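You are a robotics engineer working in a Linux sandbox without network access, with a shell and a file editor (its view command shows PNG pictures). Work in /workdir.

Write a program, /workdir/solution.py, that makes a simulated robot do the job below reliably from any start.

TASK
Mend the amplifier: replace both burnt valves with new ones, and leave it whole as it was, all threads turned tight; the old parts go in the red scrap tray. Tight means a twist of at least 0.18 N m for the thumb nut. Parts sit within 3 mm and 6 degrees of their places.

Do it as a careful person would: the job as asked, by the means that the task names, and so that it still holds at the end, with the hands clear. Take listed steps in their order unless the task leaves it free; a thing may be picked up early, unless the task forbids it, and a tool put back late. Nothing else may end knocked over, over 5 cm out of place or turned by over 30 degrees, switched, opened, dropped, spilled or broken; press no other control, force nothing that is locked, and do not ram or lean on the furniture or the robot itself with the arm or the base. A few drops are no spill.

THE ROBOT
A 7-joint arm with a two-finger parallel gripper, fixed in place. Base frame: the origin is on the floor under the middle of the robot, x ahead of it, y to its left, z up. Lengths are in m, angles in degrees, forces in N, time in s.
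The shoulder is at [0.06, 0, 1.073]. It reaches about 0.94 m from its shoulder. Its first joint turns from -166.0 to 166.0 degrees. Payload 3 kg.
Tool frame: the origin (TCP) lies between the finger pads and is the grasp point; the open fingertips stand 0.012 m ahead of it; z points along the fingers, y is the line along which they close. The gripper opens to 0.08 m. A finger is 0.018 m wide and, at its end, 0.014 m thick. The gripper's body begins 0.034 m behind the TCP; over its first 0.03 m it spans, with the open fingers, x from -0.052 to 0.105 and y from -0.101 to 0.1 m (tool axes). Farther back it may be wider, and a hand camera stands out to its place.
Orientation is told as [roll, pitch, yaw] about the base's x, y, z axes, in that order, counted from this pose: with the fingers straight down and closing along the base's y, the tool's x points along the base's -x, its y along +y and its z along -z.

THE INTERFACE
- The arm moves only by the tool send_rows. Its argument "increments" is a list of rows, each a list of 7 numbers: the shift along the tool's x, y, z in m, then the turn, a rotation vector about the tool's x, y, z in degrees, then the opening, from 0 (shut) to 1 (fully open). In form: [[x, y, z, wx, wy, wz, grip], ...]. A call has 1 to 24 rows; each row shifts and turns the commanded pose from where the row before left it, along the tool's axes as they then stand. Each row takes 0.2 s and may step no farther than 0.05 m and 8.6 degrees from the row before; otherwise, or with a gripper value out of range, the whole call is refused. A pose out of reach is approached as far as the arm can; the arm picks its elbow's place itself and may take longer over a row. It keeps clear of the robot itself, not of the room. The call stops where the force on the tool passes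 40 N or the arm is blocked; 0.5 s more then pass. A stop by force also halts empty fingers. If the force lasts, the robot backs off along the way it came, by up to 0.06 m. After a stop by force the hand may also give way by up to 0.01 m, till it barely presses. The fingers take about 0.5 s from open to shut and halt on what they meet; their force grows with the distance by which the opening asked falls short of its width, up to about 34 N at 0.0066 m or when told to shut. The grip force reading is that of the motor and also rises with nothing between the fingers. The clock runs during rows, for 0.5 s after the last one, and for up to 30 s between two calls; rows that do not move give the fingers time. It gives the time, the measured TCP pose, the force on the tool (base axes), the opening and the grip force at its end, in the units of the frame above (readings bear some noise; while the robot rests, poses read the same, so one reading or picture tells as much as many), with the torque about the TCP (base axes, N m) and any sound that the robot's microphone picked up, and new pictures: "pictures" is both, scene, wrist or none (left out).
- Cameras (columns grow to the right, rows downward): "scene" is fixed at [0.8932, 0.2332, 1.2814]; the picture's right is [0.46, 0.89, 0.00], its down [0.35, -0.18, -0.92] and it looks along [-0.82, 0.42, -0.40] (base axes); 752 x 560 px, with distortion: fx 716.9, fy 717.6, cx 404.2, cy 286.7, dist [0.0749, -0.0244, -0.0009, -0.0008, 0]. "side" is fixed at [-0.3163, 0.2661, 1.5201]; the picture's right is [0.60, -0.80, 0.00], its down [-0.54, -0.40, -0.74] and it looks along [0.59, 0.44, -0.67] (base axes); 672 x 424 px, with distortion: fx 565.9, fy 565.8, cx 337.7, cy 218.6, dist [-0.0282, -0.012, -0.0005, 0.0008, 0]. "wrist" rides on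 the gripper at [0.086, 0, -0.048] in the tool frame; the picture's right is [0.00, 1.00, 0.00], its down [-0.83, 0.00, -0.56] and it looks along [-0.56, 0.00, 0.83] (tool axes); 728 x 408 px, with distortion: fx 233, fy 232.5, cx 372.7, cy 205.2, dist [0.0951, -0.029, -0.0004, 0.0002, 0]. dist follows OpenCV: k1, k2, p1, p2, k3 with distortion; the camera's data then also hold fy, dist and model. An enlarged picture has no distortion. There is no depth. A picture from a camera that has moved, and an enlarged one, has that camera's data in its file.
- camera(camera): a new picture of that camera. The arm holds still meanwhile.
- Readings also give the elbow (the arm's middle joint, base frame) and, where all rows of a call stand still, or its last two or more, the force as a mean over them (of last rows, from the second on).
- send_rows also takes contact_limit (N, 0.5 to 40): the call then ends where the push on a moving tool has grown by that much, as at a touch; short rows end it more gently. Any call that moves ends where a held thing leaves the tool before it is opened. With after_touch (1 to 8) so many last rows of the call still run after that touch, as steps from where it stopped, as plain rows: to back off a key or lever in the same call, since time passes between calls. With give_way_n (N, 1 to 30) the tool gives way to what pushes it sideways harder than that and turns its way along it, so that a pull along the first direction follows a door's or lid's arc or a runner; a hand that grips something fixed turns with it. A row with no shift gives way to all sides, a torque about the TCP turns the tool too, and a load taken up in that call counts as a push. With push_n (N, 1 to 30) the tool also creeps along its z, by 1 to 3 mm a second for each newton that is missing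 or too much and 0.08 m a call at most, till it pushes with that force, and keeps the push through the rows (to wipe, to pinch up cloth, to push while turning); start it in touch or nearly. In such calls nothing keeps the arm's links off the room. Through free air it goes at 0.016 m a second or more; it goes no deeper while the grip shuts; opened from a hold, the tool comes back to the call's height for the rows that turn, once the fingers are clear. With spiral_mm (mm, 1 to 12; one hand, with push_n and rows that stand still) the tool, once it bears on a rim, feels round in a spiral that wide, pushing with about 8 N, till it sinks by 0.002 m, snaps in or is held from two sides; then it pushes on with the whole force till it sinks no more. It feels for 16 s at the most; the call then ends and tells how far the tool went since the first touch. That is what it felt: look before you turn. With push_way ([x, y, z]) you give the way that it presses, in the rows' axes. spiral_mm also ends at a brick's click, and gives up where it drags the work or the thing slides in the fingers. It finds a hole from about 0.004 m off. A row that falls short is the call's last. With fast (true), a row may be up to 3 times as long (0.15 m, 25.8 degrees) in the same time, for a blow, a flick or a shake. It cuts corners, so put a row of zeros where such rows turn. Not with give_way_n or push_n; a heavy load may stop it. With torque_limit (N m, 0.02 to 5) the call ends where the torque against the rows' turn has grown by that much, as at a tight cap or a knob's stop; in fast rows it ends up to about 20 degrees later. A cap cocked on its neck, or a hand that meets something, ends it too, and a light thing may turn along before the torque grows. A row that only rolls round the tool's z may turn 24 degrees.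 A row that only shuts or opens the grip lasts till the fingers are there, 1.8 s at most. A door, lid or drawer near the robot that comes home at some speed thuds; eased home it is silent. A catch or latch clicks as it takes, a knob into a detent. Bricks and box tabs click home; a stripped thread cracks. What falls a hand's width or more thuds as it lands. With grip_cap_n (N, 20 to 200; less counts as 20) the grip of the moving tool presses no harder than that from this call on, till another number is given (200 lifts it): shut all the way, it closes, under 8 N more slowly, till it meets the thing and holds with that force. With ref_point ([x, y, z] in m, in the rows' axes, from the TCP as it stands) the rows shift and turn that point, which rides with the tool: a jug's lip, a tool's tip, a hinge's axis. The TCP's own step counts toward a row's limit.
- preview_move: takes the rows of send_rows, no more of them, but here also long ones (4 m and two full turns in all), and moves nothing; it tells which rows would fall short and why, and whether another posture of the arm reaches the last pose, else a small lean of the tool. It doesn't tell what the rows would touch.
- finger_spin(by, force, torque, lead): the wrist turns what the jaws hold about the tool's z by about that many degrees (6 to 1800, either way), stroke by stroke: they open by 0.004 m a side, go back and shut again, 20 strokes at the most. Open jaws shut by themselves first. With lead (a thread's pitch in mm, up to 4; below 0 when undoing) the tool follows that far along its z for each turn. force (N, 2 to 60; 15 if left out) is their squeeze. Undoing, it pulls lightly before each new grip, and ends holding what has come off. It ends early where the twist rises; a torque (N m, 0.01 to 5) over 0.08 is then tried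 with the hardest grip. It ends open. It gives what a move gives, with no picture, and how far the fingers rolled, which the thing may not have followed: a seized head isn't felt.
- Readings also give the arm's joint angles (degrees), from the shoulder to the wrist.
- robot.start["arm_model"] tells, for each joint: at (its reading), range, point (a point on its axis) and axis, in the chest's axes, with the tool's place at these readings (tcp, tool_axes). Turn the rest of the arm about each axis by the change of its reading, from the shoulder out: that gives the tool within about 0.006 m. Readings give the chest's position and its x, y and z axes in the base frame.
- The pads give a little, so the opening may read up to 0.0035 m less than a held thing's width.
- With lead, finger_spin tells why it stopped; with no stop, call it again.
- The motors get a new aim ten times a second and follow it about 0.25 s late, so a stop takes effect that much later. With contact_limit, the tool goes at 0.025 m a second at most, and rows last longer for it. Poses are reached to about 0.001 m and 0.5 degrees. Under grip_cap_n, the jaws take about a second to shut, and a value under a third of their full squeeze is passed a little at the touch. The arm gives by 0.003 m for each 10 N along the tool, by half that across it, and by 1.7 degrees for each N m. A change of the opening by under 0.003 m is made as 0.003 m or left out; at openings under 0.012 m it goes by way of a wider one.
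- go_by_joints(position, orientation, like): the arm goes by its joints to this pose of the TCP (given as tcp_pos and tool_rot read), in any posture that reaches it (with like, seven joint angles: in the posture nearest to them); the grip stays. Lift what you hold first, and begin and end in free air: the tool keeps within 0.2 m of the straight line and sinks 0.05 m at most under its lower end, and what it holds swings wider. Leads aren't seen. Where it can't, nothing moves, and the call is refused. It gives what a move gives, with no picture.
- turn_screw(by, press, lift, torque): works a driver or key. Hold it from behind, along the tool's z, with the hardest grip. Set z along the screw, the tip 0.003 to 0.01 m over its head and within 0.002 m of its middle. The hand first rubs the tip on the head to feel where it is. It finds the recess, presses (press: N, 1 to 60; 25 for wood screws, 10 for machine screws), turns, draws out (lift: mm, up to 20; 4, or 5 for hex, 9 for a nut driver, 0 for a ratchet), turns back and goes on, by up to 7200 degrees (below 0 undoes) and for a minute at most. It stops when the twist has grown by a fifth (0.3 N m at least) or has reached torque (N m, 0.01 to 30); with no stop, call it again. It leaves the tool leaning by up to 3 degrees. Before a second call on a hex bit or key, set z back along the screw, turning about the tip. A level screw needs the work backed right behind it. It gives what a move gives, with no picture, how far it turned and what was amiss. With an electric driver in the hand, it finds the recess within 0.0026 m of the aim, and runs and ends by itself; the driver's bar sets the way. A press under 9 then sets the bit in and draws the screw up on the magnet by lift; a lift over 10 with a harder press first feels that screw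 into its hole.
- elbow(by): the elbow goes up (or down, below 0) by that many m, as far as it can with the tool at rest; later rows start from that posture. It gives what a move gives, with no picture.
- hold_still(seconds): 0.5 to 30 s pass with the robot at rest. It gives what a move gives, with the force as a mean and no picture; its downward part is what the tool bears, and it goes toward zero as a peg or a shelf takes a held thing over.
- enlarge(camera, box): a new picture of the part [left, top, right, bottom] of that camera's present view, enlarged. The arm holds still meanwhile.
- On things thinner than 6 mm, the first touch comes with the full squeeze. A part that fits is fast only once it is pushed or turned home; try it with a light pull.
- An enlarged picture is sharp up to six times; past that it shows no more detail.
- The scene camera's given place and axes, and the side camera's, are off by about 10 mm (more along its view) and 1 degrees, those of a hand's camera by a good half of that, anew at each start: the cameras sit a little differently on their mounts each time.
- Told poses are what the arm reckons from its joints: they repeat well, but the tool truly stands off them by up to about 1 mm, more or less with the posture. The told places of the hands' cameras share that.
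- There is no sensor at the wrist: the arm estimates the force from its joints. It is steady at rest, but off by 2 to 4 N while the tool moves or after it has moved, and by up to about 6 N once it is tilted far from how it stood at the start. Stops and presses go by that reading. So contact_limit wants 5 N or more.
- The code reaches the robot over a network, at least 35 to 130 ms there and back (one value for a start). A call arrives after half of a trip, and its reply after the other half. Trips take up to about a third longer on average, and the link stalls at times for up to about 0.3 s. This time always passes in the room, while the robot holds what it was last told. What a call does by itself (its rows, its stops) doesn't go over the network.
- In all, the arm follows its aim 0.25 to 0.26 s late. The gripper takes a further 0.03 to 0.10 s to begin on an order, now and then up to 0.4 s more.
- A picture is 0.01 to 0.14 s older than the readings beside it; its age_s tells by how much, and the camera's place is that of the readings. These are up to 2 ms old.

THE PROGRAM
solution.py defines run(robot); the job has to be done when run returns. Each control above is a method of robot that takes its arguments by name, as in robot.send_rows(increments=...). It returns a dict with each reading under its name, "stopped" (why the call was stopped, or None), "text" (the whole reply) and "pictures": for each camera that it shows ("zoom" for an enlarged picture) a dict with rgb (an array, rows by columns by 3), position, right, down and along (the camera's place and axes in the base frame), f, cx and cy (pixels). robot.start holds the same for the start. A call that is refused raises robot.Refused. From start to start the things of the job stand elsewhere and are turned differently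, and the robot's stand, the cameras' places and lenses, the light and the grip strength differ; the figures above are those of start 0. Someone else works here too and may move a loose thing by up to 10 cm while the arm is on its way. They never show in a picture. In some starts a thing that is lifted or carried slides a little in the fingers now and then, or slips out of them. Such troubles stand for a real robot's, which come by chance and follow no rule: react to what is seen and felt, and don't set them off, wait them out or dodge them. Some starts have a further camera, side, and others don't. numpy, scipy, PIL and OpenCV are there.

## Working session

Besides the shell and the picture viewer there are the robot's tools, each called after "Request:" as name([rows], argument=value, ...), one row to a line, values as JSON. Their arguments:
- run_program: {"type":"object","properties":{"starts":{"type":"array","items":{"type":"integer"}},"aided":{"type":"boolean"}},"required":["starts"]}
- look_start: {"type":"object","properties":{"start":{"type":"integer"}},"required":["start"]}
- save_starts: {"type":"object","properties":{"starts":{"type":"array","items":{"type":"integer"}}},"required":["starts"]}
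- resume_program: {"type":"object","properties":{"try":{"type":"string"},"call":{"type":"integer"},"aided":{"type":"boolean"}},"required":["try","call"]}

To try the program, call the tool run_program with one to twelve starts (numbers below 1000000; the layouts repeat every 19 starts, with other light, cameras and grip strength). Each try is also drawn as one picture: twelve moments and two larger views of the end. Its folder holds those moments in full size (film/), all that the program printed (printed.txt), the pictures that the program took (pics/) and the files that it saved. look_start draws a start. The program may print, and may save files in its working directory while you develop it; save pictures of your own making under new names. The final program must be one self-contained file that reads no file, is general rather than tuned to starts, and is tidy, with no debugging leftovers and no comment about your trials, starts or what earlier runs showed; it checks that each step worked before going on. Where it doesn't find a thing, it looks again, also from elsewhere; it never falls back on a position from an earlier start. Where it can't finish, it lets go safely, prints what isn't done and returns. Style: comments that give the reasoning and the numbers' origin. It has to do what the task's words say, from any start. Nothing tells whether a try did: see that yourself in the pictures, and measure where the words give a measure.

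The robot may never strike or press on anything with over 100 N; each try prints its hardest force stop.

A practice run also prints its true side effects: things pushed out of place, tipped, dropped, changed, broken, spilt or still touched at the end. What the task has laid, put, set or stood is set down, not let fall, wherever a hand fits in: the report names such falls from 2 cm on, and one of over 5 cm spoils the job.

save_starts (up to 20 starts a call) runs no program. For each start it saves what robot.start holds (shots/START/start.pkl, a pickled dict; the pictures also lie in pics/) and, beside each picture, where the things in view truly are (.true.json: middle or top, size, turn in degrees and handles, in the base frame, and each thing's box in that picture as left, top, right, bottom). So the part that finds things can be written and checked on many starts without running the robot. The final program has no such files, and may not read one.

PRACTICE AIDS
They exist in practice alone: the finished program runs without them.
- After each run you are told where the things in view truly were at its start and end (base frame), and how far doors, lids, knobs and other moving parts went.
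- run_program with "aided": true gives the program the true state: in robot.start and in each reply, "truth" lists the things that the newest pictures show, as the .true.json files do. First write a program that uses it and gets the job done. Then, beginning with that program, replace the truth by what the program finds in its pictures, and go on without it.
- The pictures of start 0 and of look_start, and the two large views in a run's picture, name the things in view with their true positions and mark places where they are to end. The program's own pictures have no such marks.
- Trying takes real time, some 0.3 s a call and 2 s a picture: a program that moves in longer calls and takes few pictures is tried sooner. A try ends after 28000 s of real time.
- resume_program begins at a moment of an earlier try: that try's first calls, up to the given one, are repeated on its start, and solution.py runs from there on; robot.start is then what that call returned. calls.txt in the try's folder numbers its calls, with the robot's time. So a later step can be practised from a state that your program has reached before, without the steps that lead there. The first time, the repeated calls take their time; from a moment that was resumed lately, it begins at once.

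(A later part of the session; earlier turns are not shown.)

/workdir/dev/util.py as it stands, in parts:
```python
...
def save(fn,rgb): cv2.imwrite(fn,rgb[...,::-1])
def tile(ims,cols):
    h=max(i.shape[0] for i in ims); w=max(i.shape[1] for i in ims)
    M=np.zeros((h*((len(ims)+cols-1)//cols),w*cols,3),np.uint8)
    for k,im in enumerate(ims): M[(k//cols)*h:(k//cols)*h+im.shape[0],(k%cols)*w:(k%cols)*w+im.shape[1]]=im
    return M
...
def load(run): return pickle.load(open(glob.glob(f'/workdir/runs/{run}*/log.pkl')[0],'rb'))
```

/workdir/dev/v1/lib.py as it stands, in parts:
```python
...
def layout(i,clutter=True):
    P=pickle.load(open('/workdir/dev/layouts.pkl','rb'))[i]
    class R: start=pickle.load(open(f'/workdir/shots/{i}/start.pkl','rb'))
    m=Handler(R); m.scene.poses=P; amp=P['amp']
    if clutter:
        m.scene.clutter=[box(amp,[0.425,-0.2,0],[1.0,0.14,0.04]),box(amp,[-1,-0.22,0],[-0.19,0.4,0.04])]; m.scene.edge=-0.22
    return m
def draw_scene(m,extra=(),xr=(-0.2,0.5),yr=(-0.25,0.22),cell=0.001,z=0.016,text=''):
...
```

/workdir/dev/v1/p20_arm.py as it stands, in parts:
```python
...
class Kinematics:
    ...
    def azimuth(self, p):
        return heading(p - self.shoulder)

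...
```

View /workdir/start0/pics/000_scene.png

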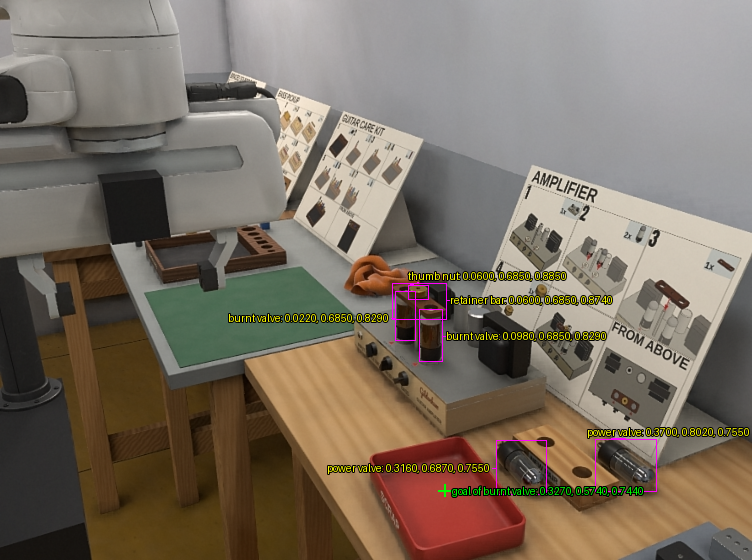

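View /workdir/start0/pics/000_wrist.png

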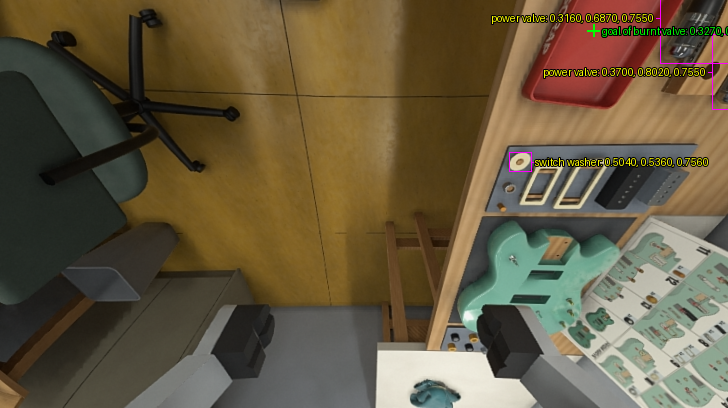

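```bash
cd /workdir/dev; cat t15.py; cat util.py | head -60; cat lg pv; cat moved.py; nproc; free -g
```

```text
from t13 import *
E=end_grasps()
for g in E[::4]:
    f=place(g.pose,finger_points(0.08)); sol=valve_solids(ORIGIN)
    print(np.round(g.pose[0]*1000,1),np.round(g.pose[1][:,1],2),np.round(g.pose[1][:,2],2),round(g.width*1000,1),np.round(1000*nearest(sol,f).min(1),1),np.round(1000*nearest(sol[2:],place(g.pose,finger_points(g.width))).min(1),1))
for i in range(19):
    m=layout(i); m.scene.clutter[0]=box(m.scene.poses['amp'],[0.44,-0.25,0],[1.0,0.14,0.04]); P=m.scene.poses; out=[]
    left=[n for n in('new 0','new 1') if P[n][1][2,2]<0.7]
    while left:
        res=[]
        for n in left:
            goals=m.free_places(n,[(rot_z(y)@rot_y(92),0) for y in range(0,360,45)],0.02,place(P['amp'],[0.1,-0.13,0]))
            a=m.plan(n,G,spun(P[n],range(-24,25,6),0.1),goals); b=m.plan(n,E,spun(P[n],range(-48,49,8),0.02),goals)
            res+=[(x.cost,k,x) for k,x in(('side',a),('end',b)) if x]
        if not res: out.append('STUCK %s'%left); break
        c,k,pl=min(res,key=lambda r:r[0]); R=chain(pl.start,pl.grasp.pose)[1]
        out.append('%s %s %.1f lean %d closing tilt %d'%(pl.name,k,c,angle_between(R[:,2],-UP),np.degrees(np.arcsin(R[2,1])))); left.remove(pl.name); del P[pl.name]
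    print(i,' | '.join(out),flush=True)
import numpy as np, cv2, pickle, glob, json
from scipy.spatial.transform import Rotation as Rot
def Rz(a): return Rot.from_euler('z',a,degrees=True).as_matrix()
def project(pic,P):
    P=np.asarray(P,float); d=P-pic['position']
    z=d@pic['along']; x=d@pic['right']/z; y=d@pic['down']/z
    if 'dist' in pic:
        k1,k2,p1,p2,k3=pic['dist']; r2=np.minimum(x*x+y*y,3.5)
        g=1+k1*r2+k2*r2**2+k3*r2**3
        x,y=x*g+2*p1*x*y+p2*(r2+2*x*x), y*g+p1*(r2+2*y*y)+2*p2*x*y
    return np.stack([pic['cx']+pic['f']*x,pic['cy']+pic.get('fy',pic['f'])*y],-1)
def rect(pic,O,A,xr,yr,z,res):
    xs=np.arange(xr[0],xr[1],res); ys=np.arange(yr[1],yr[0],-res)
    X,Y=np.meshgrid(xs,ys); P=O+np.stack([X,Y,0*X+z],-1)@A.T
    uv=project(pic,P).astype(np.float32)
    return cv2.remap(pic['rgb'],uv[...,0],uv[...,1],cv2.INTER_CUBIC)
def surv(i): return pickle.load(open(glob.glob(f'/workdir/runs/00[45]_start{i}/log.pkl')[0],'rb'))
def things(log):
    out={}
    for l in log:
        for t in l['truth'] or []:
            out.setdefault(t['name'],[])
            if not any(u.get('centre')==t.get('centre') for u in out[t['name']]): out[t['name']].append({k:v for k,v in t.items() if k!='box'})
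    return out
def save(fn,rgb): cv2.imwrite(fn,rgb[...,::-1])
def tile(ims,cols):
    h=max(i.shape[0] for i in ims); w=max(i.shape[1] for i in ims)
    M=np.zeros((h*((len(ims)+cols-1)//cols),w*cols,3),np.uint8)
    for k,im in enumerate(ims): M[(k//cols)*h:(k//cols)*h+im.shape[0],(k%cols)*w:(k%cols)*w+im.shape[1]]=im
    return M
def grid(im,xr,yr,res,st,col=(0,255,255)):
    im=im.copy(); ov=im.copy()
    for x in np.arange(np.ceil(xr[0]/st)*st,xr[1],st):
        u=int(round((x-xr[0])/res)); cv2.line(ov,(u,0),(u,4000),col,1); cv2.putText(im,str(int(round(x*1000))),(u+2,12),0,0.4,(0,0,255),1)
    for y in np.arange(np.ceil(yr[0]/st)*st,yr[1],st):
        v=int(round((yr[1]-y)/res)); cv2.line(ov,(0,v),(4000,v),col,1); cv2.putText(im,str(int(round(y*1000))),(2,v-2),0,0.4,(0,0,255),1)
    return cv2.addWeighted(im,0.7,ov,0.3,0)
def load(run): return pickle.load(open(glob.glob(f'/workdir/runs/{run}*/log.pkl')[0],'rb'))
#!/bin/bash
# lg RUN [from] [to] : compact log (notes, stops and unusual replies only); ALL=1 for everything
f=$(ls -d /workdir/runs/$1*/log.txt | head -1)
awk -v a=${2:-0} -v b=${3:-99999} -v all=${ALL:-0} '/^#/{n=substr($1,2)+0} n>=a&&n<=b{ if(all||$0!~/^#/||$0!~/(\] *$|enlarge|camera)/) print ($0~/^#/?"":"@" n " ") $0}' $f | sed -e 's/, /,/g' | cut -c1-${W:-230}
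#!/usr/bin/env python3
import sys,os; sys.path.insert(0,'/workdir/dev')
from lib import *
pics(sys.argv[1],[int(a) for a in sys.argv[2:]],int(os.environ.get('W',480)),int(os.environ.get('C',3)))
from lib import *
# true places of resting loose things, listed whenever one appears somewhere new (amp frame, mm)
for run in sys.argv[1:]:
    t=read_tape(run); seen={}; amp=None; last=t[0][2]; out=[]
    for n,(name,k,r) in enumerate(t):
        if name not in('camera','enlarge') and 'tcp_pos' in r: last=r
        for x in r.get('truth') or []:
            if x['name']=='retainer bar' and amp is None: amp=(np.array(x['centre'])-0.134*UP,rot_z(x['yaw']))
    for n,(name,k,r) in enumerate(t):
        if name not in('camera','enlarge') and 'tcp_pos' in r: last=r
        for x in r.get('truth') or []:
            nm=x['name']
            if nm not in('scrap tray','valve holder','power valve','burnt valve','thumb nut','retainer bar','amplifier chassis'): continue
            c=np.array(x['centre'])
            if last['grasp_force']>10 and np.linalg.norm(c-last['tcp_pos'])<0.04: continue
            if not any(np.linalg.norm(c-d)<0.003 for d in seen.get(nm,[])):
                seen.setdefault(nm,[]).append(c)
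                if n>30 or len(seen[nm])>(2 if 'valve' in nm[-5:] else 1): out.append('#%d %s %s y%d t%d'%(n,nm.replace('power valve','new').replace('burnt valve','old').split()[-1],np.round(1000*local(amp,c)).astype(int).tolist(),wrap(x['yaw']-heading(amp[1][:,0])),x['tilt']))
    print(run,' | '.join(out).replace(', ',','))
2
               total        used        free      shared  buff/cache   available
Mem:               3           0           3           0           0           3
Swap:              0           0           0
```

```bash
cd /workdir/dev; ls ../runs | tail -30; ./lg 022_start42 | cut -c1-200 | head -150
```

```text
012_start19
012_start20
012_start21
012_start22
012_start23
012_start24
012_start26
012_start31
012_start33
012_start37
013_start16
013_start6
014_start16
014_start6
015_start16
015_start6
016_start16
017_start16
018_start16
019_start16
020_start16
021_start16
022_start39
022_start42
022_start43
022_start44
022_start45
022_start46
022_start47
022_start48
@14 calibrate [0.5269,0.5123,0.7411] -45.1381 0.903 [0.0073,0.0035,0.0082,-0.0835,-0.5486,-0.0794]
@16 spot card 1.0 [0.8237,0.4225,0.7491]
@16 examine card 0.975 [0.8286,0.4214,0.7491] -44.8541
@16 spot tray 0.8589 [0.6293,0.2502,0.7491]
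@16 examine tray 1.0 [0.6277,0.2499,0.7487] -38.7858
@16 spot holder 1.3994 [0.7585,0.3562,0.7491]
@20 examine holder 0.9455 [0.7578,0.3549,0.7489] 134.8499
@24 examine new 0 0.153 [0.7808,0.3356,0.7939] 134.8499
@24 examine new 0 0.2101 [0.7298,0.382,0.7939] 134.8499
@26 spot new 0 0.6032 [0.837,0.3481,0.7571]
@32 examine new 0 0.6701 [0.83,0.3482,0.7566] 132.0317
@32 spot new 1 0.1039 [0.8214,0.3355,0.7571]
@32 spot new 1 0.0967 [0.8243,0.3306,0.7571]
@32 spot new 1 0.0781 [0.8212,0.3329,0.7571]
@32 spot new 1 0.9131 [0.4356,0.4805,0.7571]
@38 examine new 1 0.7809 [0.4332,0.4746,0.7564] 88.9623
@38 PLAN nut 2.1811 [0.0,0.0,0.0148] [0.0,0.0,-1.0] 0.026 goal [0.3396,0.5375,0.7491]
@40 confirm nut 0.6885 [0.224,0.6163,0.0653] -0.0
@42 lower [-0.6449,0.2072,-0.2372]
#44 finger by=-1800 force=20 torque=1.0 lead=-0.8 t141 [0.5279,0.5117,0.8961] [0,0,-104] F [0,-2,0] Tz 0.2 o 0.0392 0 q [14,46,42,91,-35,58,-189]  fingers rolled: -840.0 strokes: 6
#45 finger by=-1800 force=20 torque=1.0 lead=-0.8 t213 [0.5279,0.5119,0.899] [0,0,-94] F [0,-1,0] Tz 0.06 o 0.0392 0 q [10,48,48,90,-39,60,-197]  fingers rolled: -910.0 strokes: 6
#46 finger by=-1800 force=20 torque=1.0 lead=-0.8 t258 [0.5285,0.5122,0.906] [0,0,-94] F [2,0,-2] Tz 0.13 o 0.0256 18 q [10,48,49,90,-39,60,-197] it has come off its thread and is still held fingers r
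#52 send_r 8r contact=6.0 t267 [0.3395,0.5366,0.7568] [0,0,165] F [0,-3,1] Tz 0.19 o 0.0248 38 q [35,44,27,111,-35,33,-80] stopped in row 7: TOUCH
@52 lower [-0.0977,-0.8768,0.9281]
@54 PLAN bar 1.8551 [0.0,0.0,0.0138] [0.0,0.0,-1.0] 0.032 goal [0.4446,0.3678,0.7491]
@57 confirm bar 0.9918 [-0.0217,0.6917,-0.4246] 0.0107
@59 lower [-0.8998,-0.3679,-0.3472]
#65 send_r 8r contact=6.0 t287 [0.4449,0.3681,0.7546] [0,0,45] F [1,2,2] Tz 0.06 o 0.0306 39 q [46,32,-2,128,2,20,-2] stopped in row 8: TOUCH
@65 lower [0.2774,0.2586,-0.2719]
@67 PLAN old 0 2.7138 [0.0,0.0,0.05] [0.6428,0.0,-0.766] 0.0286 goal [0.6585,0.2245,0.7676]
@69 confirm old 0 0.5886 [0.9692,0.4866,0.0447] 0.0
@71 lower [0.0137,0.1012,0.0834]
#73 send_r 4r t301 [0.5015,0.5397,0.8963] [0,-40,0] F [-1,-3,-5] Tz 0.29 o 0.0274 39 q [79,36,-28,106,-45,26,97]  heard: pop
@78 confirm tray 1.0 [0.6635,1.0649,-0.4846] -0.1231
#80 send_r 8r contact=6.0 t312 [0.672,0.2414,0.7714] [0,35,51] F [1,0,2] Tz 0.07 o 0.0274 39 q [28,66,-4,58,-11,89,-22] stopped in row 8: TOUCH
@80 lower [0.7508,1.0809,-1.6557]
@82 PLAN old 1 3.8004 [0.0,0.0,0.054] [0.342,0.0,-0.9397] 0.0286 goal [0.5951,0.2735,0.7728]
@84 confirm old 1 0.5059 [0.3632,0.8481,0.0315] -0.0
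@86 lower [0.9109,-0.4904,0.2966]
#88 send_r 4r t323 [0.5544,0.4858,0.9012] [0,-20,90] F [-1,-1,-2] Tz -0.08 o 0.0274 39 q [21,34,24,105,5,31,-54]  heard: pop
@92 confirm tray 1.0 [0.6542,-0.3796,-0.1676] 0.0669
#94 send_r 8r contact=6.0 t330 [0.609,0.2899,0.7851] [0,40,52] F [1,-1,3] Tz 0.25 o 0.0274 39 q [34,61,-3,65,-10,92,-17] stopped in row 8: TOUCH
@94 lower [0.3212,-0.4501,-0.2286]
@98 PLAN new 1 6.8035 [-0.0079,0.0,0.0306] [0.9848,0.0,0.1736] 0.0286 goal [0.4872,0.3246,0.7567]
@100 confirm new 1 0.7425 [0.4456,0.3571,-0.0773] -0.1176
@102 lower [0.3122,0.5626,-0.3002]
#109 send_r 8r contact=6.0 t357 [0.4856,0.3228,0.7641] [0,-8,-135] F [0,-1,0] Tz 0.16 o 0.0274 39 q [11,36,24,122,-27,36,-169] stopped in row 8: TOUCH
@109 lower [-0.2883,-0.5055,-0.4655]
@118 examine new 1 0.7695 [0.4891,0.3222,0.7564] -135.5493
@118 PLAN new 1 4.2526 [-0.0047,0.0,0.0417] [0.9397,0.0,-0.342] 0.0286 goal [0.7818,0.3308,0.7939]
@121 confirm new 1 0.6392 [-0.4914,0.9607,-0.0708] -0.1888
@123 lower [-0.9406,0.4676,0.1026]
#130 send_r 9r contact=6.0 t392 [0.7812,0.3259,0.8071] [0,70,-90] F [0,-3,0] Tz 0.15 o 0.0274 39 q [5,68,13,64,71,62,54] stopped in row 9: TOUCH
@130 lower [-0.5839,-0.1588,0.4689]
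@134 mark 0.8317 0.4841 76 120 [0.7811,0.3324,0.7654]
@134 PLAN new 1 2.4499 [0.0,0.0,0.058] [0.0,0.0,-1.0] 0.0286 goal [0.5001,0.5392,0.8301]
@136 confirm new 1 0.695 [-0.2531,-0.2059,-0.0045] -0.0
@138 lower [-0.3671,-0.3886,0.1131]
#145 send_r 8r contact=6.0 t419 [0.5007,0.5392,0.8611] [0,0,104] F [0,-1,0] Tz 0.2 o 0.0281 39 q [44,40,8,91,-7,49,-50] stopped in row 8: TOUCH
@145 lower [0.5844,-0.0113,2.0281]
@146 push 0.002 [0.5004,0.5392,0.861] [-0.3,-1.8,4.7] False
@147 push 0.004 [0.5006,0.5395,0.861] [-1.1,-2.6,8.4] False
@148 push 0.006 [0.5007,0.5395,0.8609] [-2.0,-3.6,10.1] False
@149 push 0.008 [0.5006,0.5394,0.8609] [-2.8,-3.1,12.9] False
@150 push 0.01 [0.5004,0.5396,0.8608] [-3.9,-3.2,15.3] False
@151 push 0.012 [0.5005,0.5401,0.8604] [-6.3,-4.3,18.9] False
#152 send_r 1r t424 [0.5005,0.5394,0.8597] [0,0,105] F [-5,-8,20] Tz 0.22 o 0.0281 39 q [44,41,8,92,-7,48,-50]  heard: snap
@152 push 0.014 [0.5005,0.5394,0.8597] [-4.9,-7.9,20.3] True
@153 relaxed [0.5005,0.5393,0.8597] [-1.6,-2.3,1.9]
@159 examine new 1 0.615 [0.5006,0.54,0.8302] -135.1381
@159 PLAN new 0 10.1224 [-0.006,0.0089,0.0367] [1.0,-0.0,0.0] 0.0741 goal [0.4872,0.3246,0.7567]
@161 confirm new 0 0.7781 [-0.7941,0.5575,-0.093] -0.0547
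@163 lower [-0.6027,-0.6242,-0.9766]
#169 send_r 8r contact=6.0 t450 [0.4875,0.3125,0.7623] [-2,-1,117] F [-1,0,1] Tz 0.24 o 0.0734 39 q [26,31,8,130,-13,17,-72] stopped in row 7: TOUCH
@169 lower [-0.4306,-0.2724,-0.177]
@177 examine new 0 0.6226 [0.4768,0.3354,0.7565] -132.564
@177 PLAN new 0 7.0031 [-0.0075,0.0,0.0427] [0.9397,0.0,-0.342] 0.0286 goal [0.7818,0.3308,0.7939]
@181 confirm new 0 0.742 [-0.4354,0.4757,-0.111] -0.1703
@183 lower [-0.1796,-0.7136,-0.0279]
#190 send_r 9r contact=6.0 t483 [0.7817,0.3235,0.808] [0,70,-90] F [0,-2,-2] Tz 0.01 o 0.0277 39 q [0,70,22,65,62,57,56] stopped in row 9: TOUCH
@190 lower [-0.0764,0.2601,0.3424]
@195 mark 0.7947 1.0776 153 120 [0.7816,0.3324,0.7652]
@195 PLAN new 0 1.9088 [0.0,0.0,0.056] [-0.1228,-0.1228,-0.9848] 0.0286 goal [0.5537,0.4853,0.8301]
@197 confirm new 0 0.6877 [-0.1299,-0.5035,-0.0373] -0.0
@199 lower [0.1586,0.4227,1.0505]
#205 send_r 9r contact=6.0 t508 [0.5546,0.4861,0.8597] [0,-10,90] F [-1,-1,0] Tz 0.22 o 0.0274 39 q [30,38,15,99,-3,37,-46] stopped in row 9: TOUCH
@205 lower [0.874,0.7582,2.6281]
@206 push 0.002 [0.5547,0.4862,0.8596] [-1.9,-1.4,2.9] False
@207 push 0.004 [0.5545,0.4862,0.8596] [-1.1,-1.6,6.0] False
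@208 push 0.006 [0.5547,0.4861,0.8595] [-3.1,-0.8,8.9] False
@209 push 0.008 [0.5545,0.4861,0.8595] [-2.5,-1.2,12.7] False
@210 push 0.01 [0.5547,0.4863,0.8595] [-4.4,-3.0,17.1] False
@211 push 0.012 [0.5546,0.4863,0.8594] [-3.8,-2.9,20.9] False
#212 send_r 1r t514 [0.5543,0.4862,0.8584] [0,-10,90] F [-6,-3,23] Tz 0.1 o 0.0274 39 q [30,38,15,99,-3,36,-46]  heard: snap
@212 push 0.014 [0.5543,0.4862,0.8584] [-5.8,-3.1,22.6] True
@213 relaxed [0.5543,0.4862,0.8584] [-1.2,1.6,2.5]
@219 examine new 0 0.6276 [0.5541,0.486,0.8302] -135.1381
@223 examine bar 0.9864 [0.4437,0.3673,0.7487] -135.6822
@223 PLAN bar 1.1576 [0.0,0.0,0.0138] [0.0,0.0,-1.0] 0.032 goal [0.5269,0.5123,0.8791]
@225 confirm bar 0.9892 [0.842,-0.158,-0.057] 0.1057
@227 lower [0.7374,-0.9607,0.9643]
#233 send_r 10r contact=6.0 t539 [0.5267,0.5126,0.8854] [0,0,135] F [-1,0,1] Tz 0.29 o 0.0306 39 q [32,39,19,92,-15,52,-79] stopped in row 10: TOUCH
@233 lower [-0.2208,0.3235,0.5281]
@239 examine nut 0.7805 [0.3386,0.5372,0.7492] 164.8619
@239 PLAN nut 1.8238 [0.0,0.0,0.0148] [0.0,0.0,-1.0] 0.026 goal [0.5269,0.5123,0.8871]
@241 confirm nut 0.695 [0.0407,-0.3275,-0.0266] 0.0
@243 lower [-0.2039,-0.0152,-0.4041]
#250 send_r 10r contact=6.0 t561 [0.527,0.5127,0.8994] [0,0,135] F [0,-1,-1] Tz 0.11 o 0.0252 39 q [40,37,10,92,-8,52,-83] stopped in row 9: TOUCH
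@250 lower [0.0792,0.4235,5.5281]
#251 finger by=1800 force=20 torque=0.3 lead=0.8 t622 [0.5271,0.5125,0.8973] [-1,0,-76] F [0,0,-1] Tz 0.1 o 0.0392 0 q [56,37,-10,91,8,54,119]  fingers rolled: 1110.0 strokes: 7
@251 spin [0.1792,0.2235,3.4281]
#252 finger by=1800 force=20 torque=0.3 lead=0.8 t682 [0.5277,0.5132,0.8949] [-1,0,-76] F [0,0,0] Tz 0.06 o 0.0392 0 q [56,38,-10,91,8,54,119]  fingers rolled: 900.0 strokes: 6
@252 spin [0.7792,0.9235,1.0281]
#253 finger by=1800 force=20 torque=0.3 lead=0.8 t715 [0.5273,0.5127,0.8945] [1,0,132] F [-1,-2,1] Tz 0.04 o 0.0396 0 q [25,41,28,91,-21,55,-72] the twist at the wrist rose to the torque asked for fin
@253 spin [0.3792,0.4235,0.6281]
```

```bash
cd /workdir/dev; cat > t30.py <<'EOF'
from lib import *
ims=[]
for i in range(19):
    m=layout(i); im=draw_scene(m,xr=(-0.2,0.5),yr=(-0.25,0.22),cell=0.0016,text=str(i)+' r%.2f az%d'%(np.linalg.norm((m.scene.poses['amp'][0]-m.kin.shoulder)[:2]),m.kin.azimuth(m.scene.poses['amp'][0])))
    ims.append(im)
util.save('/workdir/pics/a.png',util.tile(ims,4))
EOF
python3 t30.py; cat ../runs/022_start42/printed.txt | head; ls ../runs/022_start42; python3 - <<'EOF'
import pickle,json,glob
d=json.load(open(glob.glob('/workdir/shots/0/pics/*scene*.true.json')[0]))
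print(json.dumps(d)[:2500])
EOF
```

```text
calls.txt
film
film.png
log.txt
pics
printed.txt
solution.py
tape.pkl
{"time_s": 0.0, "things": [{"name": "retainer bar", "centre": [0.06, 0.685, 0.874], "size": [0.112, 0.032, 0.008], "yaw": 0.0, "tilt": 0, "foot_top_z": [0.87, 0.878], "box": [392, 283, 446, 319]}, {"name": "power valve", "centre": [0.316, 0.687, 0.755], "size": [0.032, 0.032, 0.086], "yaw": 76.0, "tilt": 92, "foot_top_z": [0.735, 0.776], "box": [496, 440, 546, 494]}, {"name": "power valve", "centre": [0.37, 0.802, 0.755], "size": [0.032, 0.032, 0.086], "yaw": 82.0, "tilt": 92, "foot_top_z": [0.735, 0.776], "box": [595, 439, 656, 491]}, {"name": "thumb nut", "centre": [0.06, 0.685, 0.885], "size": [0.026, 0.026, 0.015], "yaw": 0.0, "tilt": 0, "foot_top_z": [0.878, 0.893], "box": [408, 285, 428, 299]}, {"name": "burnt valve", "centre": [0.022, 0.685, 0.829], "size": [0.032, 0.032, 0.086], "yaw": 0.0, "tilt": 0, "foot_top_z": [0.786, 0.872], "box": [395, 291, 415, 340]}, {"name": "burnt valve", "centre": [0.098, 0.685, 0.829], "size": [0.032, 0.032, 0.086], "yaw": 0.0, "tilt": 0, "foot_top_z": [0.786, 0.872], "box": [419, 309, 442, 361]}, {"name": "red scrap tray", "top": [0.327, 0.574, 0.744], "size": [0.16, 0.114], "yaw": 173.0}, {"name": "switch washer", "centre": [0.504, 0.536, 0.756], "size": [0.033, 0.033, 0.002], "yaw": 0.0, "tilt": 0, "foot_top_z": [0.755, 0.757]}]}
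```

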